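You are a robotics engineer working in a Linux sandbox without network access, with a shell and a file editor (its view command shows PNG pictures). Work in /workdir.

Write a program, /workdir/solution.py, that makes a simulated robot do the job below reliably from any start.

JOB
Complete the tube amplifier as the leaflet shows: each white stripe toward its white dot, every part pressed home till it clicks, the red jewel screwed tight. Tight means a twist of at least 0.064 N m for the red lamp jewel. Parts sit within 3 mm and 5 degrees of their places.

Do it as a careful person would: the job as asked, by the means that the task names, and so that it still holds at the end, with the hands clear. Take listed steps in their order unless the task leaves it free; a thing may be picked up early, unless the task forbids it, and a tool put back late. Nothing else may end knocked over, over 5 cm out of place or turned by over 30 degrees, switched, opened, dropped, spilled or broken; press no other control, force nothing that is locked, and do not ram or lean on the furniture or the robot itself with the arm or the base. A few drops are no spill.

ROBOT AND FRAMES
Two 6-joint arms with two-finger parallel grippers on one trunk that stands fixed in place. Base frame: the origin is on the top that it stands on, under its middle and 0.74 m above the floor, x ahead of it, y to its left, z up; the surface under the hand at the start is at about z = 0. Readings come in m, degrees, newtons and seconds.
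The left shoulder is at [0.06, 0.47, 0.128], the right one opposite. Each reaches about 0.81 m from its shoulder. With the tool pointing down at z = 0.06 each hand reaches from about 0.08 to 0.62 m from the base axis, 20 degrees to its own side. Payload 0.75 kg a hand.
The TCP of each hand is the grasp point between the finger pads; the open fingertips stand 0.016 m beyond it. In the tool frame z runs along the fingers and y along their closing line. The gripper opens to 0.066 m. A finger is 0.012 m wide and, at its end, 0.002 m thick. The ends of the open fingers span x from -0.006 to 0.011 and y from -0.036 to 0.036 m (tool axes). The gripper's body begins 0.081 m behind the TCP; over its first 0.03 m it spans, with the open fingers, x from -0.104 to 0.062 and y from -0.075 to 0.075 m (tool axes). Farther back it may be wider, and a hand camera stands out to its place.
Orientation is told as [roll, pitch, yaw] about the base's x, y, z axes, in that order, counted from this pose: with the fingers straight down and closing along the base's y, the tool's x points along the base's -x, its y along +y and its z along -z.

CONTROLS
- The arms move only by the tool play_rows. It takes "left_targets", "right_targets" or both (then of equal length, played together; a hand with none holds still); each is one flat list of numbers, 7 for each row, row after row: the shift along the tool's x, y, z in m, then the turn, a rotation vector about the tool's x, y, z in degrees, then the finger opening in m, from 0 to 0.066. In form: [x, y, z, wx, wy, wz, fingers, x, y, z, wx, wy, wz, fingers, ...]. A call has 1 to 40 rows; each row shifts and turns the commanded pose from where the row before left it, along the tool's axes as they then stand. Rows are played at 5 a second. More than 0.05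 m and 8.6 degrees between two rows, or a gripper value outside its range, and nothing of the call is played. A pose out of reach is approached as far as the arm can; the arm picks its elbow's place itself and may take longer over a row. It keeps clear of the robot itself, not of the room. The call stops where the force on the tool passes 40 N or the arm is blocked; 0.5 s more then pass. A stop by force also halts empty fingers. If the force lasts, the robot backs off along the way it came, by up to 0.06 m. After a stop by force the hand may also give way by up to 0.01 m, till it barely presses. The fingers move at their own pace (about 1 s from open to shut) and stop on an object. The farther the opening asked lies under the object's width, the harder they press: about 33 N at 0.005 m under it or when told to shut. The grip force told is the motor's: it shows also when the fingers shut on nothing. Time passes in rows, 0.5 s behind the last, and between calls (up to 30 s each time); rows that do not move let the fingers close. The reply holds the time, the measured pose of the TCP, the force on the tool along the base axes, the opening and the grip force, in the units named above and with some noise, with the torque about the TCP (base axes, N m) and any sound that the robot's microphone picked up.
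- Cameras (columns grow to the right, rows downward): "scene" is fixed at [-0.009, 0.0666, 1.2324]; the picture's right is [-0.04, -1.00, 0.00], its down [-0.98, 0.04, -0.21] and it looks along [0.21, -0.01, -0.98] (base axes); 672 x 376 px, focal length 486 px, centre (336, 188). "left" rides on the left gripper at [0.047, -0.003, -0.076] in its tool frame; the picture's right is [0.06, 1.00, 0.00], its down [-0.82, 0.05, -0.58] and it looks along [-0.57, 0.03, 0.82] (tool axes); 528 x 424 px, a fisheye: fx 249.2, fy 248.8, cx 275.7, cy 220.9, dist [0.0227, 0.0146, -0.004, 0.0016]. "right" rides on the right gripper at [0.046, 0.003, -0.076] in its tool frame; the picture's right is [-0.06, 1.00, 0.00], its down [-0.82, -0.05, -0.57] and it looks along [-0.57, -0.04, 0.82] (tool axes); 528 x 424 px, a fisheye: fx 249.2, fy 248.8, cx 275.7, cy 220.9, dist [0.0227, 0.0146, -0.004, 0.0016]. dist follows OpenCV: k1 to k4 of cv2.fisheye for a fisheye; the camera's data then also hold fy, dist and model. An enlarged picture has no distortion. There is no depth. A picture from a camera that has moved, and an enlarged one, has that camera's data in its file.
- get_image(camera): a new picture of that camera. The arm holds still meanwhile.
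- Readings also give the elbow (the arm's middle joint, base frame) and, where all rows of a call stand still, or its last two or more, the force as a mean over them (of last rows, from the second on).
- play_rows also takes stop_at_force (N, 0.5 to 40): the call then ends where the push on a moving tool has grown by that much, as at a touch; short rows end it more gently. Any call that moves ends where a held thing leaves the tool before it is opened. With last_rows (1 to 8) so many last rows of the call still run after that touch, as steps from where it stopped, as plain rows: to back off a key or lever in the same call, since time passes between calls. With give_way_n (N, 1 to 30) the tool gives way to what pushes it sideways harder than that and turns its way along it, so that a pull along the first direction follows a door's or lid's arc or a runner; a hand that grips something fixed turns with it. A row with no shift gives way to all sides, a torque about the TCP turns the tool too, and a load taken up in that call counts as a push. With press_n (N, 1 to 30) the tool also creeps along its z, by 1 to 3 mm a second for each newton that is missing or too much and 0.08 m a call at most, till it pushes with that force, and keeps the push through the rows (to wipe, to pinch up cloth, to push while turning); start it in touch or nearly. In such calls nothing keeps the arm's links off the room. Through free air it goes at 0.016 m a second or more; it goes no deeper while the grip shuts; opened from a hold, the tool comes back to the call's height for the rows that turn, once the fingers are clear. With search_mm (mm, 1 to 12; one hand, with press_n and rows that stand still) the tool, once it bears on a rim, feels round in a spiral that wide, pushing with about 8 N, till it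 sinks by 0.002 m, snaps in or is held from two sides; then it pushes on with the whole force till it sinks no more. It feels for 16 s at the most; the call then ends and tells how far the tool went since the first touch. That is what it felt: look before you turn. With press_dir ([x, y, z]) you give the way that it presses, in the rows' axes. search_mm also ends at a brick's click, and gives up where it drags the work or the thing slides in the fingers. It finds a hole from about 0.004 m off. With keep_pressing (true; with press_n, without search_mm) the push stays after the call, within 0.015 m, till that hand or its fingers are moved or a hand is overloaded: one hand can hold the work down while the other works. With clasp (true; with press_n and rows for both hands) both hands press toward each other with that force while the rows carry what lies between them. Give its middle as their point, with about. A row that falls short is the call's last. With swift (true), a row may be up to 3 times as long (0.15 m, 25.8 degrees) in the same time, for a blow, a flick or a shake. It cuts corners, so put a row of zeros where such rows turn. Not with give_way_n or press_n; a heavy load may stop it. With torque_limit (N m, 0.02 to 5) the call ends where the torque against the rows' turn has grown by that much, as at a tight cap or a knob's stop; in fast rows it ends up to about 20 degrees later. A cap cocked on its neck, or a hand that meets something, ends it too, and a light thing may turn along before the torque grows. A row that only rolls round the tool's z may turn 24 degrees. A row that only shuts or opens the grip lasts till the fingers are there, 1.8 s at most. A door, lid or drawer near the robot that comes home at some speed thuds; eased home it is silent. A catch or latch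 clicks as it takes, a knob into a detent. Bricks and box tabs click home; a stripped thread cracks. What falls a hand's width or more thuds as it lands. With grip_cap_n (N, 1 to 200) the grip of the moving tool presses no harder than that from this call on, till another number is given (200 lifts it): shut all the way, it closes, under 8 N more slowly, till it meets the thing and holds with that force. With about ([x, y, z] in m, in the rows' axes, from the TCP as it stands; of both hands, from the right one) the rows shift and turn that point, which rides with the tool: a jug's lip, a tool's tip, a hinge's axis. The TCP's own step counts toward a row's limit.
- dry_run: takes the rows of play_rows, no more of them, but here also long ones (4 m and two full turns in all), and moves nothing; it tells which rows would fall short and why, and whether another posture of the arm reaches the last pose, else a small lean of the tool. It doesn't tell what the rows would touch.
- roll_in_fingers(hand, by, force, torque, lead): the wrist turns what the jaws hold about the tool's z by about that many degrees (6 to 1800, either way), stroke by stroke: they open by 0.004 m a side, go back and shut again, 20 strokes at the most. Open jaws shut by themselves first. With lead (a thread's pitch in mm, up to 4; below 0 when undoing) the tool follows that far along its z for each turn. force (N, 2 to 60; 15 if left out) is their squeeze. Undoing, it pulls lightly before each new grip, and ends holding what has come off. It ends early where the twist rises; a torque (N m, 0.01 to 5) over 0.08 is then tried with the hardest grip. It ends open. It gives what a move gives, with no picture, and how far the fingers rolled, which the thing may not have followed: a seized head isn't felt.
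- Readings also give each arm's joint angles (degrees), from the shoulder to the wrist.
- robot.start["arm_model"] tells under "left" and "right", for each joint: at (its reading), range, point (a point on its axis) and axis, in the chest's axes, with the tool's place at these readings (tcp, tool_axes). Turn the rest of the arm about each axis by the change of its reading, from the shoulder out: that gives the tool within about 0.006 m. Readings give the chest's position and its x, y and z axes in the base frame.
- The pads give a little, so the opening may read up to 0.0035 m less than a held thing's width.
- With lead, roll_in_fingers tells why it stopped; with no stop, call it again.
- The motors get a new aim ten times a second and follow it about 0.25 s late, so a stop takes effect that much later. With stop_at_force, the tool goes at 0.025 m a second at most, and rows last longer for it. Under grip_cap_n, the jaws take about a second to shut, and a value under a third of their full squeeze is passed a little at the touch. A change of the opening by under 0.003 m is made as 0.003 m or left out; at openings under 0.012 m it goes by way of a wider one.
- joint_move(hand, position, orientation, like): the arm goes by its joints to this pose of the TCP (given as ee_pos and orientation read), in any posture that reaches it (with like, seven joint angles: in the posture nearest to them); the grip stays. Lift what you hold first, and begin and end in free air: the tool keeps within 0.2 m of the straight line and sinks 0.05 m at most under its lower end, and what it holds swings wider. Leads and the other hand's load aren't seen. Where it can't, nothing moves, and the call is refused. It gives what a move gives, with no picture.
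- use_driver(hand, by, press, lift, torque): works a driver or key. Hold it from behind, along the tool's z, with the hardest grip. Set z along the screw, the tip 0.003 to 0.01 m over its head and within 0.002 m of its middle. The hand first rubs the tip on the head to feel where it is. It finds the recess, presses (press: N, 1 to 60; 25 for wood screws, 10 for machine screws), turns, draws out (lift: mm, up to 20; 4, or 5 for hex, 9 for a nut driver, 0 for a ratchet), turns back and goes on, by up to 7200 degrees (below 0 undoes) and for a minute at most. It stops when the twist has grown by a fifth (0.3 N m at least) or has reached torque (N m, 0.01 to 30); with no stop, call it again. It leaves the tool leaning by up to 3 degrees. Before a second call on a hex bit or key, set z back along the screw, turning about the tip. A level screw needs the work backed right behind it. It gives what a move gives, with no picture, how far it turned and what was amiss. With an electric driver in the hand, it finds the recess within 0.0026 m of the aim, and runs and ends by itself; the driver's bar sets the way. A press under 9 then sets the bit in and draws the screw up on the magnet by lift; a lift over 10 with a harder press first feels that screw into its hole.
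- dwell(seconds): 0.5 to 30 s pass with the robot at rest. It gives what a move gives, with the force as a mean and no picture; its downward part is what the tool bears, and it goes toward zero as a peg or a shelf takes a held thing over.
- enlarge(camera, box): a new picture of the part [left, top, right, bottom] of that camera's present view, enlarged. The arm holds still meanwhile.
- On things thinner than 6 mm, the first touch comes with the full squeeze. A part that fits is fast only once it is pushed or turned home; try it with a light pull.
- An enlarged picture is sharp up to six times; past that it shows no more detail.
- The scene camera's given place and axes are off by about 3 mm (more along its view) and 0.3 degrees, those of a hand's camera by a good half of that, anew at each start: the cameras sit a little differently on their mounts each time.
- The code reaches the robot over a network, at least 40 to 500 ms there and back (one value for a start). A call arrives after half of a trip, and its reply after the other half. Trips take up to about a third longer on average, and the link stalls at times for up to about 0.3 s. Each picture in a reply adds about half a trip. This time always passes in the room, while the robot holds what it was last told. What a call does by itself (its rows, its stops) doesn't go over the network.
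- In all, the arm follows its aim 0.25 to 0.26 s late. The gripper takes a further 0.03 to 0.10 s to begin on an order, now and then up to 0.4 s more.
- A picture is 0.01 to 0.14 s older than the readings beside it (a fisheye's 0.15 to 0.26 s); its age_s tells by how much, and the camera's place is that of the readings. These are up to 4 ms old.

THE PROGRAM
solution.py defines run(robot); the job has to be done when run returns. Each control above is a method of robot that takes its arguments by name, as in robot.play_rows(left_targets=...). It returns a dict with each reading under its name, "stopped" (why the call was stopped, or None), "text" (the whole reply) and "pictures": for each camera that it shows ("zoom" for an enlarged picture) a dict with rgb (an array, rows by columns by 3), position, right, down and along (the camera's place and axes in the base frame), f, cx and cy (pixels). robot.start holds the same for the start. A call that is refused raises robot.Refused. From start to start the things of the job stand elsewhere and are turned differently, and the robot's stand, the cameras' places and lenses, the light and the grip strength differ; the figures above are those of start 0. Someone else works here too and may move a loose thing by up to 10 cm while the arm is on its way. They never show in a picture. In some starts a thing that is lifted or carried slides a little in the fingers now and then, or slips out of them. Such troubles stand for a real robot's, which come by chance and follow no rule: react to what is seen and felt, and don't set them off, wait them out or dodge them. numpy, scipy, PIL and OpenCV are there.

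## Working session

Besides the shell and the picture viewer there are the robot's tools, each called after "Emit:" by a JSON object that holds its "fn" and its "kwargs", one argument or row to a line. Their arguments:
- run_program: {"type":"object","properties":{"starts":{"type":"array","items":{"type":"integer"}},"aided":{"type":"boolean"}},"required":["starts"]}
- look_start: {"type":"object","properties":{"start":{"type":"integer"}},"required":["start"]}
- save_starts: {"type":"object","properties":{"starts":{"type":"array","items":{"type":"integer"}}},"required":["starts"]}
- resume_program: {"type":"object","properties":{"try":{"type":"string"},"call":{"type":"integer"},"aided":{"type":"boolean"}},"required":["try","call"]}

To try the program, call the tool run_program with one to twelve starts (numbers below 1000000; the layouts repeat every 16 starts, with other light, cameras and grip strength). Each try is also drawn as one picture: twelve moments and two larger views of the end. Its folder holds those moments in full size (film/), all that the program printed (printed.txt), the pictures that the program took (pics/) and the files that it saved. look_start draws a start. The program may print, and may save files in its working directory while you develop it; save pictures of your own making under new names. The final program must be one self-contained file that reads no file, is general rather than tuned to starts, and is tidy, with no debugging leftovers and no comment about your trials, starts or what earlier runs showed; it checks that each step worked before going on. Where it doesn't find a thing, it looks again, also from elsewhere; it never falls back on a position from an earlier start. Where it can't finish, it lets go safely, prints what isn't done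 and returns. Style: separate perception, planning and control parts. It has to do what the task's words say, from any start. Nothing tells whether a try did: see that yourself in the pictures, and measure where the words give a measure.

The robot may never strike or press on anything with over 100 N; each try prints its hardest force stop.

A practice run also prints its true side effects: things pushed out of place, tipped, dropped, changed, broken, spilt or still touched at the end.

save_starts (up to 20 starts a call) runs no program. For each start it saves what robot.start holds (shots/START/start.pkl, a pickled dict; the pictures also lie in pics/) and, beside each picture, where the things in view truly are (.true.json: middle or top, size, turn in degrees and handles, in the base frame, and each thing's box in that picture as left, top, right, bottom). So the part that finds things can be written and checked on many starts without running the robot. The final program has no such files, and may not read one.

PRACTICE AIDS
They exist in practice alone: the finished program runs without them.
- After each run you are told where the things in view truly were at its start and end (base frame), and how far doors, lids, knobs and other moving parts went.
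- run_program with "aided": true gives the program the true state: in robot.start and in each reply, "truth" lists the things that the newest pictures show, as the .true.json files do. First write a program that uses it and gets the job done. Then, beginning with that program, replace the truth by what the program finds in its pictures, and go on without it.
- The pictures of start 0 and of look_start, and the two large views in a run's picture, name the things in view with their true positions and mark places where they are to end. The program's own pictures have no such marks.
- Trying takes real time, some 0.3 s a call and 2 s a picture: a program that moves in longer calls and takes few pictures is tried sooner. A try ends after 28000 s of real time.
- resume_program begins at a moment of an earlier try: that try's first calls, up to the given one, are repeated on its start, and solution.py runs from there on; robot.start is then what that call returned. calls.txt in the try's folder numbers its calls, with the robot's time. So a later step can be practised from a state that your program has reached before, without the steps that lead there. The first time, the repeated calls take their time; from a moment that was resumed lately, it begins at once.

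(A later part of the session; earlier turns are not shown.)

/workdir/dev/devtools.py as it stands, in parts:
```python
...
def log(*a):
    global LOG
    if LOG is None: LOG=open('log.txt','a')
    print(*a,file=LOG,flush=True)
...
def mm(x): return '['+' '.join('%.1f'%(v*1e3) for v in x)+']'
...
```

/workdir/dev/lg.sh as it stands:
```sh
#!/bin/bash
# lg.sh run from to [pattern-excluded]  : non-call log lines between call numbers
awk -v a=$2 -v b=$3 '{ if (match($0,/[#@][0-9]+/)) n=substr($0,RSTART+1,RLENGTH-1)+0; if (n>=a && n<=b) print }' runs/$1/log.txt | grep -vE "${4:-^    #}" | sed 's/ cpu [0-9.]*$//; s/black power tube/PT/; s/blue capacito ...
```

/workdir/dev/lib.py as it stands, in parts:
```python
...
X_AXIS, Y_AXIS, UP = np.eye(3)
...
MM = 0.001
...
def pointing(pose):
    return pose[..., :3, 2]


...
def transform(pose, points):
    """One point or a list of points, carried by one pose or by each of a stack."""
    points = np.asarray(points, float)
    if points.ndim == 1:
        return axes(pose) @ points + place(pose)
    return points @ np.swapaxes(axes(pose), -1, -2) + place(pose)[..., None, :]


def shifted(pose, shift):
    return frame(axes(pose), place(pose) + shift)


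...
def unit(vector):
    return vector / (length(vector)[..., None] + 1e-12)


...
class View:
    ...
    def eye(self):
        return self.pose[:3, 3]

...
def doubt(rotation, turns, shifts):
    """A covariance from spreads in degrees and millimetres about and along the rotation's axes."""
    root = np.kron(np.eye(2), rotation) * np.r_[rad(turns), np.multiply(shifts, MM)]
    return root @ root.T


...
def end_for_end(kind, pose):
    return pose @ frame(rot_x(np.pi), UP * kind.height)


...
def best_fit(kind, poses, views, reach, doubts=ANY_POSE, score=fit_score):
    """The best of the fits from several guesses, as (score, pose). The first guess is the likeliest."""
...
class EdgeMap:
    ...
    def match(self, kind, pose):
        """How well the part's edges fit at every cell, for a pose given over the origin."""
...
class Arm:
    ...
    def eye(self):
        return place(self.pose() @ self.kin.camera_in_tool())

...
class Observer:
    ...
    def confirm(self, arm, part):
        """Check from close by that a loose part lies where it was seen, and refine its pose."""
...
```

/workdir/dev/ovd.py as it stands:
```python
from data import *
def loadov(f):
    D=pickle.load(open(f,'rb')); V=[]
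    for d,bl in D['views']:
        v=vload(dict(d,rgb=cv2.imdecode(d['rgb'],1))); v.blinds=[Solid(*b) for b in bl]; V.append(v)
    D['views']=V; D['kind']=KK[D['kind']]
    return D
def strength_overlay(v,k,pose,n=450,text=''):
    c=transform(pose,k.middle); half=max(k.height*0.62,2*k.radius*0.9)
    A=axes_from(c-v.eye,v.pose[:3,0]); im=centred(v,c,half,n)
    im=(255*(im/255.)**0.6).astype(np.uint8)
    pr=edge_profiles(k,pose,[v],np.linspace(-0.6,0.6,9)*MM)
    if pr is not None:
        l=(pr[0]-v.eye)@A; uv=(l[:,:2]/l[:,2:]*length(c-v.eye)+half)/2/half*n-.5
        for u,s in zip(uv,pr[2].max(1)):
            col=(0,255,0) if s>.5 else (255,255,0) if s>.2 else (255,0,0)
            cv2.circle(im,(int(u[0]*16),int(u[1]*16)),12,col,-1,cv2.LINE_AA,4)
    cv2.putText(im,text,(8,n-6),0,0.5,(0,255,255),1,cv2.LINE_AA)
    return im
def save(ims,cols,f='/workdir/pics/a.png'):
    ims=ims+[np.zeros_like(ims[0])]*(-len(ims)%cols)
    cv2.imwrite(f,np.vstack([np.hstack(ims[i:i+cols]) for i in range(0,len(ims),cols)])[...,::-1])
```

View /workdir/pics/a.png

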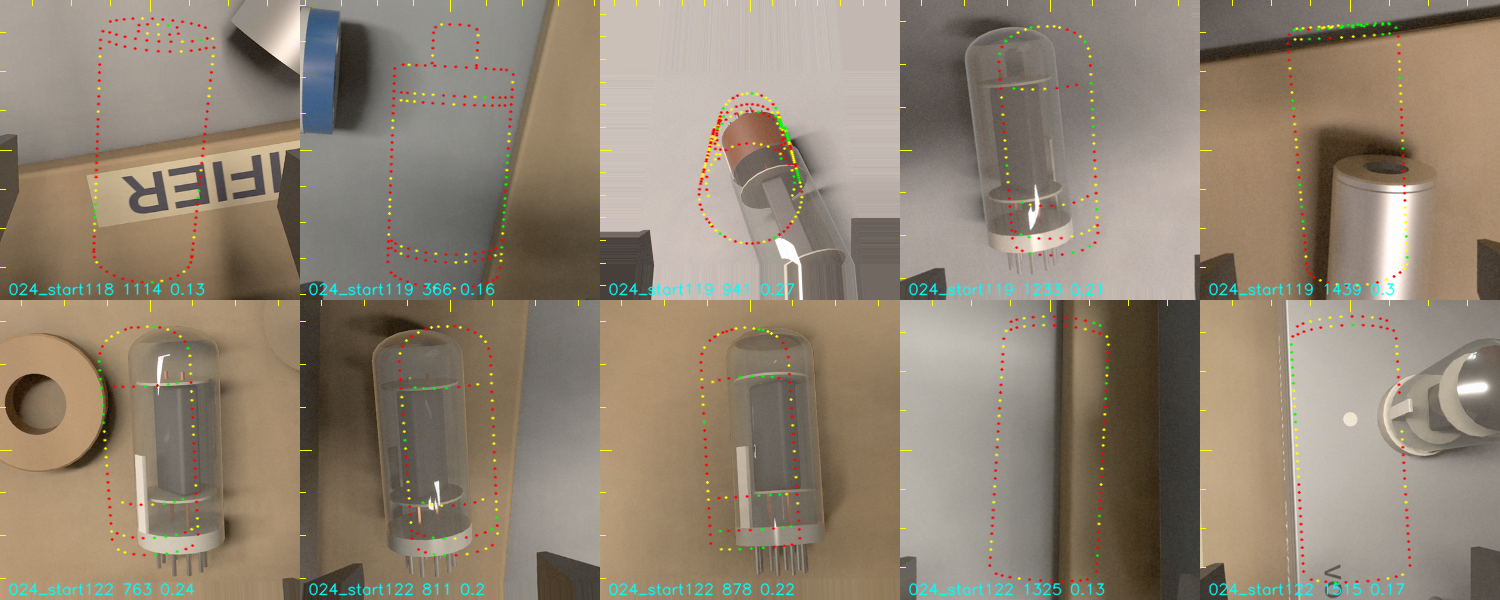

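```bash
cd /workdir/dev; cat > t41.py <<'EOF'
from ovd import *
import re
for lg in sorted(glob.glob('/workdir/runs/02[0-9]*/log.txt')):
    for l in open(lg):
        m=re.match(r'  confirm@(\d+) (.*) r=(\w+) score \[(.*?)\]',l)
        if m and (m[3]=='False' or float(m[4])<.5):
            D=loadov(lg[:-7]+'ov/%04d.pkl'%int(m[1])); views=D['views']; k=D['kind']; p=D['before']
            side=unit(np.cross(pointing(p),UP)+1e-6*X_AXIS)
            g=[shifted(e,side*s) for e in (p,end_for_end(k,p)) for s in np.array([0,-6,6,-12,12])*MM]
            t=time.time()
            score,pose=best_fit(k,g,views,4*MM,doubt(np.eye(3),(1.5,1.5,10),(5,5,0.7)),shape_score)
            print(lg.split('/')[-2],m[1],m[2],m[3],m[4],'->',round(score,2),mm(transform(pose,k.middle)-transform(p,k.middle)),round(time.time()-t,1))
EOF
python3 t41.py; cd ..; dev/lg.sh 024_start119 1195 1240 '^    #' 250;  dev/lg.sh 024_start112 1560 1800 '^    #' 200
```

```text
023_start5 8 small tube True 0.37 -> 0.46 [8.1 -10.3 -0.0] 0.3
024_start118 1114 tube shield False 0.13 -> 0.15 [-0.1 1.0 -0.0] 0.2
024_start119 366 blue capacitor False 0.16 -> 0.22 [2.0 0.3 -0.0] 0.3
024_start119 941 brown rectifier False 0.27 -> 0.34 [2.0 -2.1 -0.2] 0.3
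024_start119 1233 small tube False 0.21 -> 0.66 [6.8 -1.1 -0.4] 0.2
024_start119 1439 tube shield False 0.3 -> 0.4 [-7.0 0.8 0.1] 0.2
024_start122 763 small tube False 0.24 -> 0.65 [6.2 -1.7 -0.1] 0.3
024_start122 811 small tube False 0.2 -> 0.66 [6.1 1.0 -0.2] 0.3
024_start122 878 small tube False 0.22 -> 0.53 [2.8 -5.4 -0.1] 0.2
024_start122 1325 tube shield False 0.13 -> 0.43 [-15.7 0.8 0.3] 0.2
024_start122 1515 tube shield False 0.17 -> 0.35 [-1.2 1.0 0.0] 0.2
  measure_at_rest@1197 ST r=0.690 score [0.66 0.6 ] moved [0.3 -0.4 -0.4] turn [-0.2 0.3 0.4] at [-68.5 94.8 58.1] axis [0.2 0.1] roll 0.1 known 1 stripes ['1:0.19', '-0:0.54']
FILL@1197 t1894 9 ST 3 attempt 1
TAKE@1197 t1894 
  confirm@1201 ST r=True score [0.66] moved [0.6 -0.1 -0.0] turn [0.0 -0.0 0.1] at [167.1 -125.7 10.0] axis [-32.0 -47.5] roll 140.9 known 0 stripes ['-47:0.13']
CLOSE_ON@1201 t1905 left tilt 120 at [162.7 -126.5 18.8] q[38. 59. 40. 30. 66. 78.]
LIFT@1207 t1915 
REGRASP_FOR@1210 t1919 
HAND_OVER@1210 t1919 cost 10.6
  measure_held@1219 ST r=ok score [0.61 0.58] moved [-0.6 0.1 -0.6] turn [37.5 0.4 99.5] grip [18.6 -0.1 22.8] axis [49.9 -0.3] known 1 stripes ['103:0.12', '0:0.40']
CLOSE_ON@1219 t1947 right tilt 75 at [-154.5 -157.3 172.1] q[  61.   20.  135.  151.   85. -145.]
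!! close_on@1225 Lost: the fingers did not get round the ST
!! hand_over@1225 Failed: the fingers did not get round the ST
FILL@1225 t1961 9 ST 3 attempt 2
REGRASP_FOR@1225 t1961 
PUT_DOWN@1225 t1961 
TAKE@1229 t1972 
  confirm@1233 ST r=False score [0.21] moved [0.0 0.0 0.0] turn [0.0 0.0 0.0] at [-208.9 -177.4 9.3] axis [-3.5 -57.1] roll 175.1 known 1 stripes ['99:0.28']
!! take@1233 Lost: the ST is not where it was seen
FILL@1233 t1984 9 ST 3 attempt 3
SURVEY@1233 t1984 (array([[-0.345 , -0.3456],
       [-0.0707, -0.0656]]),)
STROKE@1561 t2460 right n9 tilt 8
STROKE@1566 t2473 right n9 tilt 8
STROKE@1572 t2485 right n9 tilt 8
STROKE@1576 t2497 right n9 tilt 8
STROKE@1582 t2512 right n9 tilt 8
STROKE@1586 t2525 right n9 tilt 8
STROKE@1590 t2538 right n9 tilt 8
STROKE@1595 t2551 right n9 tilt 8
STROKE@1599 t2564 right n9 tilt 8
STROKE@1605 t2577 right n9 tilt 8
STROKE@1609 t2589 right n9 tilt 8
STROKE@1614 t2599 right n9 tilt 8
STROKE@1621 t2612 right n9 tilt 8
STROKE@1626 t2620 right n9 tilt 8
STROKE@1631 t2628 right n9 tilt 8
STROKE@1638 t2642 right n9 tilt 8
STROKE@1644 t2653 right n9 tilt 8
STROKE@1649 t2662 right n9 tilt 8
STROKE@1655 t2671 right n9 tilt 8
STROKE@1661 t2681 right n9 tilt 8
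STROKE@1667 t2690 right n9 tilt 8
STROKE@1673 t2698 right n9 tilt 8
STROKE@1679 t2707 right n9 tilt 8
STROKE@1685 t2716 right n9 tilt 8
STROKE@1692 t2727 right n9 tilt 8
STROKE@1699 t2736 right n9 tilt 8
STROKE@1704 t2744 right n9 tilt 8
STROKE@1709 t2752 right n9 tilt 8
STROKE@1716 t2763 right n9 tilt 8
STROKE@1721 t2771 right n9 tilt 8
STROKE@1726 t2778 right n9 tilt 8
STROKE@1732 t2786 right n9 tilt 8
  measure_at_rest@1744 red jewel r=0.637 score [0.62 0.47] moved [-0.4 -0.2 -3.0] turn [2.2 4.1 0.0] at [-72.6 -156.8 57.2] axis [3.2 -2.0] roll 0.1 known 0 stripes []
!! screw_tight@1744 Failed: the jewel is not tight yet
FILL@1744 t2804 16 red jewel attempt 2
SCREW_TIGHT@1744 t2804 
STROKE@1747 t2809 right n9 tilt 8
STROKE@1753 t2818 right n9 tilt 8
STROKE@1759 t2827 right n9 tilt 8
STROKE@1766 t2836 right n9 tilt 8
STROKE@1772 t2845 right n9 tilt 8
STROKE@1777 t2854 right n9 tilt 8
STROKE@1783 t2863 right n9 tilt 8
STROKE@1788 t2870 right n9 tilt 8
  measure_at_rest@1798 red jewel r=0.650 score [0.63 0.48] moved [0.5 0.1 0.2] turn [-1.0 -2.1 0.0] at [-71.7 -157.0 57.3] axis [1.1 -1.1] roll 0.0 known 0 stripes []
CLEAR_HANDS@1798 t2881 
END t 2889.5 calls 1800 cpu 135.730835111 rss 298
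```

```bash
cd /workdir; dev/lg.sh 024_start112 1590 1800 'XXXX' 260 | grep -E "play1[0-9]|play[89] " | cut -c1-230 | sed 's/stops so far.*N |//; s/; the comm.*//'; echo; dev/lg.sh 024_start119 1207 1226 'XXXX' 200; dev/lg.sh 024_start118 1338 1356 'XXXX' 170
```

```text
    #1591 t2541.9 r play14 p[-76.0 -158.3 77.9] F[2.0, 4.1, -1.4] T[0.02, -0.04, -0.04] gap 30.0/0 
    #1594 t2550.1 r play16 p[-75.3 -154.8 79.0] F[-2.8, -5.3, -0.2] T[0.1, -0.04, 0.05] gap 20.0/18 
    #1596 t2555.0 r play14 p[-75.5 -159.2 78.0] F[0.9, 4.0, -0.3] T[-0.02, -0.03, -0.03] gap 30.0/0 
    #1598 t2563.2 r play16 p[-74.8 -154.7 78.1] F[-1.6, -4.7, 0.2] T[0.05, -0.05, 0.07] gap 19.6/18 
    #1600 t2568.0 r play14 p[-74.9 -158.1 77.5] F[2.5, 5.4, -1.4] T[-0.06, 0.0, -0.05] gap 29.6/0 
    #1604 t2575.8 r play16 p[-73.2 -156.2 81.0] F[-1.0, -5.1, 4.8] T[-0.16, -0.06, 0.07] gap 19.2/18 
    #1606 t2580.6 r play14 p[-75.8 -158.7 78.1] F[2.4, 5.3, -0.7] T[-0.03, -0.01, -0.02] gap 30.2/0 
    #1608 t2587.8 r play16 p[-75.3 -155.7 77.8] F[-0.6, 0.2, -0.1] T[0.01, -0.03, -0.16] gap 19.4/18 stopped in row 14 (right hand): the torque grew by the amount asked
    #1611 t2592.9 r play11 p[-75.2 -159.6 77.7] F[2.3, 5.3, -0.4] T[-0.06, 0.02, 0.0] gap 30.4/0 
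    #1613 t2597.5 r play16 p[-76.4 -158.4 78.0] F[-0.4, 0.9, 5.3] T[-0.09, -0.02, -0.19] gap 19.4/19 stopped in row 8 (right hand): the torque grew by the amount asked
    #1620 t2610.4 r play16 p[-76.5 -153.6 79.8] F[-2.4, -4.3, 0.2] T[0.08, -0.02, 0.26] gap 20.0/19 
    #1622 t2615.3 r play14 p[-75.3 -158.4 76.9] F[2.5, 5.5, -0.4] T[-0.07, -0.01, -0.03] gap 30.0/0 
    #1625 t2619.3 r play16 p[-75.1 -160.1 79.0] F[0.1, 1.8, 3.3] T[-0.12, -0.01, -0.14] gap 20.0/18 stopped in row 3 (right hand): the torque grew by the amount asked
    #1630 t2627.2 r play16 p[-76.9 -158.4 77.5] F[0.6, 0.7, 5.0] T[-0.15, 0.0, -0.19] gap 19.4/19 stopped in row 8 (right hand): the torque grew by the amount asked
    #1637 t2640.4 r play16 p[-76.7 -153.4 77.9] F[-2.1, -3.8, -0.3] T[-0.07, -0.02, 0.19] gap 20.0/19 
    #1639 t2645.2 r play14 p[-75.1 -158.4 77.3] F[2.0, 5.4, -0.4] T[-0.04, 0.04, -0.07] gap 30.0/0 
    #1643 t2652.0 r play16 p[-76.4 -158.3 79.0] F[-0.7, 1.1, 5.0] T[-0.14, 0.02, -0.18] gap 19.6/17 stopped in row 8 (right hand): the torque grew by the amount asked
    #1648 t2660.5 r play16 p[-77.4 -158.2 78.8] F[1.0, 0.9, 4.6] T[-0.09, -0.04, -0.19] gap 19.6/19 stopped in row 8 (right hand): the torque grew by the amount asked
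    #1654 t2669.8 r play16 p[-76.2 -158.4 78.6] F[0.2, 2.7, 3.9] T[-0.21, -0.01, -0.14] gap 19.6/19 stopped in row 8 (right hand): the torque grew by the amount asked
    #1660 t2679.6 r play16 p[-74.9 -158.0 78.9] F[0.3, 1.4, 5.2] T[-0.12, -0.01, -0.2] gap 19.4/19 stopped in row 8 (right hand): the torque grew by the amount asked
    #1666 t2689.1 r play16 p[-76.5 -158.0 78.8] F[0.5, 1.4, 4.3] T[-0.11, 0.01, -0.16] gap 19.4/19 stopped in row 8 (right hand): the torque grew by the amount asked
    #1672 t2696.7 r play16 p[-74.8 -159.8 80.0] F[-0.2, 0.5, 3.4] T[-0.11, -0.03, -0.16] gap 20.0/20 stopped in row 3 (right hand): the torque grew by the amount asked
    #1678 t2705.7 r play16 p[-76.2 -158.3 78.1] F[0.7, 1.1, 4.7] T[-0.06, 0.0, -0.18] gap 19.4/19 stopped in row 8 (right hand): the torque grew by the amount asked
    #1684 t2715.3 r play16 p[-76.5 -158.1 77.9] F[-0.7, -1.4, 2.1] T[0.01, -0.05, -0.13] gap 19.6/18 stopped in row 8 (right hand): the torque grew by the amount asked
    #1691 t2725.6 r play16 p[-76.6 -158.1 79.6] F[1.2, 1.9, 3.5] T[-0.14, -0.01, -0.13] gap 19.6/18 stopped in row 8 (right hand): the torque grew by the amount asked
    #1698 t2734.4 r play16 p[-74.0 -159.1 80.5] F[-0.5, 0.8, 5.2] T[-0.11, 0.02, -0.19] gap 20.0/20 stopped in row 3 (right hand): the torque grew by the amount asked
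    #1703 t2742.4 r play16 p[-76.1 -158.3 78.5] F[0.4, 0.4, 4.8] T[-0.08, 0.0, -0.19] gap 19.6/19 stopped in row 8 (right hand): the torque grew by the amount asked
    #1708 t2750.8 r play16 p[-76.4 -158.4 78.6] F[0.2, 0.8, 4.3] T[-0.11, 0.0, -0.16] gap 19.4/19 stopped in row 8 (right hand): the torque grew by the amount asked
    #1715 t2761.3 r play16 p[-76.4 -158.0 80.4] F[0.5, 1.3, 3.6] T[-0.1, 0.01, -0.14] gap 19.6/16 stopped in row 8 (right hand): the torque grew by the amount asked
    #1720 t2769.7 r play16 p[-76.8 -158.3 78.7] F[1.2, 1.9, 3.8] T[-0.08, 0.0, -0.18] gap 19.6/17 stopped in row 8 (right hand): the torque grew by the amount asked
    #1725 t2776.4 r play16 p[-75.6 -159.8 78.3] F[0.5, 0.2, 5.4] T[-0.15, -0.02, -0.16] gap 20.0/20 stopped in row 3 (right hand): the torque grew by the amount asked
    #1731 t2784.9 r play16 p[-76.2 -157.9 78.7] F[0.0, 1.5, 5.0] T[-0.12, -0.01, -0.21] gap 19.6/18 stopped in row 8 (right hand): the torque grew by the amount asked
    #1737 t2796.7 r play16 p[-77.7 -154.2 78.2] F[0.8, 2.3, 4.3] T[-0.12, 0.08, -0.14] gap 19.6/16 stopped in row 15 (right hand): the torque grew by the amount asked
    #1746 t2807.9 r play8 p[-78.2 -161.3 108.1] F[2.5, 5.2, 0.1] T[-0.06, 0.0, -0.04] gap 30.4/0 
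    #1752 t2816.9 r play16 p[-76.7 -158.0 77.8] F[2.1, 1.6, 4.5] T[-0.06, -0.05, -0.23] gap 19.6/17 stopped in row 8 (right hand): the torque grew by the amount asked
    #1758 t2826.1 r play16 p[-75.3 -158.1 78.3] F[1.2, 1.9, 4.6] T[-0.14, -0.05, -0.13] gap 19.6/17 stopped in row 8 (right hand): the torque grew by the amount asked
    #1765 t2834.8 r play16 p[-74.3 -159.1 78.5] F[0.4, 1.2, 4.5] T[-0.08, 0.04, -0.12] gap 20.0/20 stopped in row 3 (right hand): the torque grew by the amount asked
    #1771 t2843.6 r play16 p[-76.5 -158.0 79.1] F[1.1, 1.4, 4.7] T[-0.06, -0.04, -0.16] gap 19.4/18 stopped in row 8 (right hand): the torque grew by the amount asked
    #1776 t2852.6 r play16 p[-76.2 -158.0 78.9] F[1.3, 0.7, 3.8] T[-0.04, -0.01, -0.17] gap 19.6/19 stopped in row 8 (right hand): the torque grew by the amount asked
    #1782 t2861.9 r play16 p[-76.7 -158.1 78.3] F[-0.5, -0.9, 3.0] T[0.01, -0.03, -0.09] gap 19.6/18 stopped in row 8 (right hand): the torque grew by the amount asked
    #1787 t2869.2 r play16 p[-75.7 -160.5 78.2] F[0.0, 0.9, 4.3] T[-0.12, 0.02, -0.1] gap 20.0/19 stopped in row 3 (right hand): the torque grew by the amount asked
    #1792 t2875.5 r play16 p[-75.7 -160.2 79.1] F[0.4, 1.9, 3.5] T[-0.1, -0.01, -0.19] gap 20.0/19 stopped in row 3 (right hand): the torque grew by the amount asked

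    #1207 t1914.8 l play1 p[164.1 -125.6 20.4] F[1.2, 0.3, 1.1] T[0.01, 0.04, -0.07] gap 19.4/33 
LIFT@1207 t1915 
    #1208 t1915.9 l play1 p[162.7 -124.4 24.2] F[-0.4, -0.6, -3.2] T[-0.03, -0.03, 0.0] gap 19.4/33 
    #1209 t1917.4 l play3 p[164.1 -125.3 34.8] F[0.5, -0.3, -2.8] T[-0.07, -0.04, -0.03] gap 19.4/33 
    #1210 t1919.0 l play4 p[164.0 -91.7 63.9] F[7.7, -5.5, -1.1] T[-0.01, -0.06, 0.03] gap 19.4/33 
REGRASP_FOR@1210 t1919 
HAND_OVER@1210 t1919 cost 10.6
    #1211 t1928.2 r play40 p[-35.2 -596.4 320.7] F[-0.5, 0.3, -1.2] T[0.0, -0.07, 0.02] gap 65.9/0 
    #1212 t1929.2 r play1 p[-44.6 -598.0 326.2] F[0.4, 1.6, -1.8] T[-0.04, -0.05, 0.01] gap 65.9/0 
    #1213 t1935.6 l play24 p[-148.8 -140.4 189.1] F[2.5, -4.4, -0.9] T[0.02, 0.0, -0.05] gap 19.4/33 
    #1214 t1937.0 r play1 p[-45.9 -598.0 327.6] F[-1.3, 0.1, -2.2] T[0.0, -0.06, 0.03] gap 34.9/0 
    #1215 t1943.5 r play28 p[-151.3 -216.9 152.1] F[0.8, 0.6, 2.3] T[-0.09, 0.06, 0.08] gap 34.9/0 
    #1216 t1944.8 l dwel p[-149.2 -139.7 189.3] F[2.2, -2.7, -0.6] T[0.06, 0.03, -0.05] gap 19.4/32 
    #1218 t1946.7 r dwel p[-151.0 -217.6 151.2] F[1.6, 0.7, 2.6] T[-0.08, 0.04, 0.01] gap 34.9/0 
  measure_held@1219 ST r=ok score [0.61 0.58] moved [-0.6 0.1 -0.6] turn [37.5 0.4 99.5] grip [18.6 -0.1 22.8] axis [49.9 -0.3] known 1 stripes ['103:0.12', '0:0.40']
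CLOSE_ON@1219 t1947 right tilt 75 at [-154.5 -157.3 172.1] q[  61.   20.  135.  151.   85. -145.]
    #1220 t1948.9 r play3 p[-154.3 -191.1 161.5] F[-0.8, -0.8, -3.3] T[0.06, -0.06, 0.01] gap 34.9/0 
    #1221 t1950.7 r play5 p[-153.0 -161.3 171.8] F[-1.2, -2.7, 1.2] T[0.05, -0.11, 0.04] gap 34.9/0 
    #1222 t1951.8 r play1 p[-153.2 -158.0 171.3] F[-1.1, -1.9, 0.7] T[0.09, -0.04, -0.01] gap 34.9/0 
    #1223 t1957.6 r play1 p[-154.2 -156.9 170.6] F[-0.3, -3.6, 0.4] T[0.03, -0.01, 0.04] gap 27.0/33 
    #1224 t1958.8 r play1 p[-153.8 -156.8 170.8] F[0.3, -0.4, 1.0] T[-0.03, 0.02, 0.03] gap 34.9/0 
    #1225 t1960.8 r play6 p[-152.9 -215.1 154.8] F[-0.5, 0.7, 2.9] T[-0.07, 0.06, -0.01] gap 34.9/0 
!! close_on@1225 Lost: the fingers did not get round the ST
!! hand_over@1225 Failed: the fingers did not get round the ST
FILL@1225 t1961 9 ST 3 attempt 2
REGRASP_FOR@1225 t1961 
PUT_DOWN@1225 t1961 
    #1226 t1966.5 l play22 p[-209.8 -178.2 52.6] F[-0.5, 4.3, 0.5] T[0.06, 0.01, -0.01] gap 19.4/34 
    #1338 t1979.9 r play1 p[-66.4 -55.2 95.3] F[0.5, 1.4, 0.9] T[-0.08, -0.03, 0.05] gap 24.1/33 
    #1339 t1980.8 r play1 p[-67.9 -57.3 100.4] F[0.1, -0.1, -1.2] T[0.03, -0.03, 0.0] gap 24.1/32 
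    #1340 t1981.8 r play1 p[-67.6 -55.7 95.1] F[1.0, 0.0, 1.3] T[-0.06, 0.0, 0.06] gap 24.1/33 
    #1341 t1982.7 r play1 p[-68.5 -57.2 99.9] F[-0.6, 0.4, -2.4] T[0.02, -0.01, 0.01] gap 24.1/33 
    #1342 t1983.6 r play1 p[-67.4 -55.9 96.0] F[0.9, 0.5, 1.1] T[-0.05, 0.07, -0.01] gap 24.1/33 
  POISE tries 3 [0.2 0.4 0.9]
    #1343 t1985.3 r play5 p[-67.9 -56.5 81.1] F[0.7, 2.0, 2.1] T[-0.02, 0.02, -0.03] gap 24.1/33 
    #1344 t1987.0 r play5 p[-67.7 -55.7 76.7] F[0.4, -0.7, 10.5] T[-0.17, 0.05, -0.01] gap 24.1/33 
    #1345 t1988.8 r play5 p[-67.9 -56.4 76.9] F[-0.2, -0.7, 2.3] T[0.05, 0.02, -0.02] gap 24.1/34 
  SINK from [0.2 0.4 20.4] to [-0.3 -0.1 1.3] tcp [-0.4 -0.2 1.3] calls 3 [-0.2, -0.7, 2.3] {}
PRESS@1345 t1989 
    #1346 t1989.7 r play1 p[-67.9 -56.4 76.9] F[1.1, 1.3, 7.3] T[-0.09, -0.01, -0.02] gap 24.1/33 
  LEAN 4.0 [-0.4 -0.2 1.3] [0.2 -0.1 0.2] [1.1, 1.3, 7.3] [-0.09, -0.01, -0.02] {}
    #1347 t1990.6 r play1 p[-67.9 -56.3 76.8] F[0.0, -0.6, 10.7] T[-0.08, -0.09, 0.06] gap 24.1/33 
  LEAN 4.0 [-0.4 -0.1 1.2] [0.2 -0.1 0.2] [0.0, -0.6, 10.7] [-0.08, -0.09, 0.06] {}
    #1348 t1991.5 r play1 p[-68.0 -56.3 76.7] F[1.1, 0.1, 14.7] T[-0.13, -0.11, 0.0] gap 24.1/32 
  LEAN 4.0 [-0.5 -0.1 1.1] [0.2 -0.1 0.2] [1.1, 0.1, 14.7] [-0.13, -0.11, 0.0] {}
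    #1349 t1992.4 r play1 p[-68.0 -56.3 76.5] F[-1.4, -0.8, 19.4] T[-0.03, -0.17, 0.04] gap 24.1/33 
  LEAN 4.0 [-0.5 -0.1 0.9] [0.2 -0.1 0.2] [-1.4, -0.8, 19.4] [-0.03, -0.17, 0.04] {}
    #1350 t1993.4 r play1 p[-68.0 -56.3 76.4] F[-0.1, 1.1, 21.1] T[-0.14, -0.07, 0.04] gap 24.1/33 
  LEAN 3.7 [-0.5 -0.1 0.8] [0.2 -0.1 0.2] [-0.1, 1.1, 21.1] [-0.14, -0.07, 0.04] {}
    #1351 t1994.3 r play1 p[-68.1 -56.1 75.4] F[1.2, 2.1, 26.7] T[-0.26, -0.1, 0.11] gap 24.1/33 heard: snap
  LEAN 2.3 [-0.6 0.1 -0.2] [0.2 -0.1 0.3] [1.2, 2.1, 26.7] [-0.26, -0.1, 0.11] {'snap': 1}
    #1352 t1995.2 r play1 p[-69.8 -56.9 72.5] F[-1.0, -2.8, -0.2] T[0.04, -0.03, 0.02] gap 33.6/0 stops so far: 1, the hardest at 40 N | stopped in row 1 (right hand): th
    #1353 t1997.1 r play6 p[-69.2 -57.9 113.8] F[-0.1, -1.4, -2.2] T[0.03, -0.04, -0.01] gap 36.0/0 stops so far: 1, the hardest at 40 N
CHECK@1353 t1997 
    #1354 t1998.3 r dwel p[-69.3 -57.7 114.4] F[0.8, 0.3, -2.2] T[0.06, -0.01, 0.03] gap 36.0/0 stops so far: 1, the hardest at 40 N
  measure_at_rest@1356 KNOB r=0.723 score [0.64 0.59] moved [0.4 -0.1 0.8] turn [-0.3 -0.1 -1.1] at [-66.1 -58.9 57.0] axis [-0.2 0.1] roll -0.8 known 1 stripes ['0:0.50'
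FILL@1356 t1998 15 KNOB 3 attempt 1
TAKE@1356 t1998 
```

```bash
cd /workdir; grep -c "heard: pop" runs/02[2-4]*/log.txt | tr '\n' ' '; echo; grep -h -o "heard: [a-z ,]*" runs/02*/log.txt | sort | uniq -c; for r in runs/02*; do n=$(grep -c "^STROKE" $r/log.txt); [ $n -gt 0 ] && { echo -n "$r: "; awk '/^SCREW/{s=1} s&&/gap (19|20)/&&/play[0-9][0-9]/{ if (match($0,/stopped in row [0-9]+/)) printf "%s ", substr($0,RSTART+15,RLENGTH-15); else printf ". "} /measure_at_rest.*jewel/{match($0,/ at \[[^]]*\]/); printf "%s ", substr($0,RSTART,RLENGTH)}' $r/log.txt; echo; }; done; grep -n "PARKED" src/s3*.py; sed -n 1,133p src/s3_kinematics.py
```

```text
runs/022_start1/log.txt:0 runs/022_start2/log.txt:1 runs/022_start3/log.txt:0 runs/022_start4/log.txt:0 runs/023_start1/log.txt:0 runs/023_start2/log.txt:0 runs/023_start4/log.txt:0 runs/023_start5/log.txt:1 runs/024_start112/log.txt:0 runs/024_start118/log.txt:0 runs/024_start119/log.txt:0 runs/024_start120/log.txt:0 runs/024_start122/log.txt:0 runs/024_start124/log.txt:0 
      2 heard: pop
     97 heard: snap
      1 heard: snap 
runs/022_start3:  at [-72.1 -157.3 60.1] . . . . . . . . . . . . . . 6 . 8 8 3 3  at [-72.5 -157.3 57.1] 
runs/024_start112:  at [-71.4 -157.0 60.2] . . . . . . . . . . . . . 14 8 . 3 8 . 8 8 8 8 8 3 8 8 8 3 8 8 8 8 3 8 15  at [-72.6 -156.8 57.2] 8 8 3 8 8 8 3 3  at [-71.7 -157.0 57.3] 
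runs/024_start118:  at [-72.1 -157.0 59.8] . . . . . . . . . . . . . 16 3 3  at [-72.2 -157.4 57.4] 
runs/024_start119:  at [-71.4 -156.7 59.1] . . . . . . . . . . . . . 15 9 9 9 3 2  at [-71.6 -157.0 56.2] 
src/s3_kinematics.py:10:PARKED = np.array([0.0, -19, 91, 0, 109, 0])
# ======================================================================================
# The arms: kinematics and calibration
# ======================================================================================

SIDES = {"left": -1.0, "right": 1.0}
UPPER_ARM = np.array([0.06, 0.0, 0.3])
FOREARM, HAND_LENGTH = 0.3, 0.2
JOINT_LOW = np.array([-120.0, -100, 22, -170, 12, -173])
JOINT_HIGH = np.array([150.0, 69, 176, 170, 124, 173])
PARKED = np.array([0.0, -19, 91, 0, 109, 0])
WIDE_OPEN = 0.066


class Kinematics:
    """One arm's nominal kinematics in the robot's base frame, and its errors.

    The errors are fitted to camera poses that were measured against the chassis. They are:
    six joint offsets, three joint compliances, the shift and the lean of the arm's foot in
    the chassis frame, and the shift and the turn of the camera on its mount.
    """

    SPREAD = np.r_[20.0, [2.5] * 5, 0.05, 0.15, 0.3, 0.3, 0.3, 0.003, [rad(0.4)] * 2,
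                   [0.002] * 3, [rad(0.2)] * 3]

    def __init__(self, name, shoulder, mount, chassis_guess):
        self.side, self.shoulder, self.mount = SIDES[name], np.asarray(shoulder, float), mount
        self.prior = np.zeros(len(self.SPREAD))
        self.prior[9:11] = -np.asarray(chassis_guess)
        self.sightings, self.slide = [], np.eye(4)
        self._set_errors(self.prior.copy())

    def _set_errors(self, errors):
        self.errors = errors
        lean = rot([errors[12], errors[13], 0])
        self.foot = self.slide @ frame(lean, self.shoulder - lean @ self.shoulder + errors[9:12])
        self.mount_error = frame(rot(errors[17:20]), errors[14:17])
        self.true_shoulder = transform(self.foot, self.shoulder)

    def allow_for(self, slide):
        """Take the chassis frame to have changed by this pose."""
        self.slide = slide @ self.slide
        self._set_errors(self.errors)

    def chain(self, joints):
        """The elbow's and the wrist's place and the tool's pose, by the nominal model."""
        q, s = np.moveaxis(rad(joints), -1, 0), self.side
        turn = rot_z(s * q[0]) @ rot_y(q[1])
        elbow = self.shoulder + turn @ UPPER_ARM
        turn = turn @ rot_y(q[2])
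        wrist = elbow + FOREARM * turn[..., 2]
        turn = turn @ rot_z(s * q[3]) @ rot_y(q[4]) @ rot_z(s * q[5])
        return elbow, wrist, frame(turn, wrist + HAND_LENGTH * turn[..., 2])

    def forward(self, joints):
        return self.chain(joints)[2]

    def backward(self, pose):
        """Joint angles for a nominal tool pose, elbow up. Out of reach, the arm is stretched."""
        x, y, z = np.moveaxis(place(pose) - HAND_LENGTH * pointing(pose) - self.shoulder, -1, 0)
        heading, out = np.arctan2(y, x), np.hypot(x, y)
        upper, crank = length(UPPER_ARM), np.arctan2(UPPER_ARM[0], UPPER_ARM[2])
        cosine = np.clip((out ** 2 + z ** 2 - upper ** 2 - FOREARM ** 2) / (2 * upper * FOREARM), -1, 1)
        bend = np.arccos(cosine)
        rise = np.arctan2(out, z) - np.arctan2(FOREARM * np.sin(bend), upper + FOREARM * cosine)
        rest = np.swapaxes(rot_z(heading) @ rot_y(rise + bend), -1, -2) @ axes(pose)
        return np.degrees(np.stack([self.side * heading, rise - crank, bend + crank,
                                    self.side * np.arctan2(rest[..., 1, 2], rest[..., 0, 2]),
                                    np.arccos(np.clip(rest[..., 2, 2], -1, 1)),
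                                    self.side * np.arctan2(rest[..., 2, 1], -rest[..., 2, 0])], -1))

    @staticmethod
    def gravity_torques(joints):
        """What the arm's own weight puts on each joint, in N m."""
        _, lift, elbow, roll, pitch, _ = np.moveaxis(rad(joints), -1, 0)
        fore, hand = lift + elbow, 0.71
        on_pitch = hand * (np.sin(fore) * np.cos(roll) * np.cos(pitch) + np.cos(fore) * np.sin(pitch))
        on_roll = -hand * np.sin(fore) * np.sin(roll) * np.sin(pitch)
        on_elbow = 5.6 * np.sin(fore) + hand * (np.sin(fore) * np.cos(pitch)
                                                + np.cos(fore) * np.cos(roll) * np.sin(pitch))
        on_lift = on_elbow + 29.4 * (UPPER_ARM[0] * np.cos(lift) + UPPER_ARM[2] * np.sin(lift))
        return np.stack([0 * lift, on_lift, on_elbow, on_roll, on_pitch, 0 * lift], -1)

    def joint_errors(self, joints):
        give = np.zeros(6)
        give[[1, 2, 4]] = self.errors[6:9]
        return self.errors[:6] + give * self.gravity_torques(joints)

    def true_chain(self, joints):
        """Like chain, but where the links truly are in the chassis frame."""
        elbow, wrist, tool = self.chain(joints + self.joint_errors(joints))
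        return transform(self.foot, elbow), transform(self.foot, wrist), self.foot @ tool

    def true_pose(self, joints):
        return self.true_chain(joints)[2]

    def correction(self, joints):
        """What turns a pose that was read at these joint angles into the true one."""
        return self.true_pose(joints) @ inverse(self.forward(joints))

    def joints_for(self, pose):
        """The joint readings at which the tool truly has this pose."""
        true = self.backward(inverse(self.foot) @ pose)
        return true - self.joint_errors(true - self.errors[:6])

    def room(self, joints):
        """How many degrees the nearest joint is from a limit or a singular posture."""
        worst = np.inf
        for angles in (joints, joints + self.errors[:6]):
            worst = np.minimum(worst, np.minimum(angles - JOINT_LOW, JOINT_HIGH - angles).min(-1))
        return worst

    def camera_pose(self, joints, read_pose):
        return self.correction(joints) @ read_pose @ self.mount_error

    def camera_in_tool(self):
        return self.mount @ self.mount_error

    def learn(self, joints, read_pose, seen_pose, weights):
        """Add one measured camera pose and fit the errors anew. Returns its misfit."""
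        self.sightings.append((joints, read_pose, seen_pose, weights))

        def misfits(errors):
            self._set_errors(errors)
            gaps = []
            for q, read, seen, weight in self.sightings:
                gap = self.camera_pose(q, read) @ inverse(seen)
                gaps.append(weight @ np.r_[rot_vector(gap[:3, :3]), transform(gap, DECK_MIDDLE) - DECK_MIDDLE])
            return np.concatenate(gaps + [(errors - self.prior) / self.SPREAD])

        fit = least_squares(misfits, self.errors, x_scale=self.SPREAD, max_nfev=12, ftol=1e-4)
        return np.linalg.norm(misfits(fit.x)[:-len(self.SPREAD)][-6:])
```

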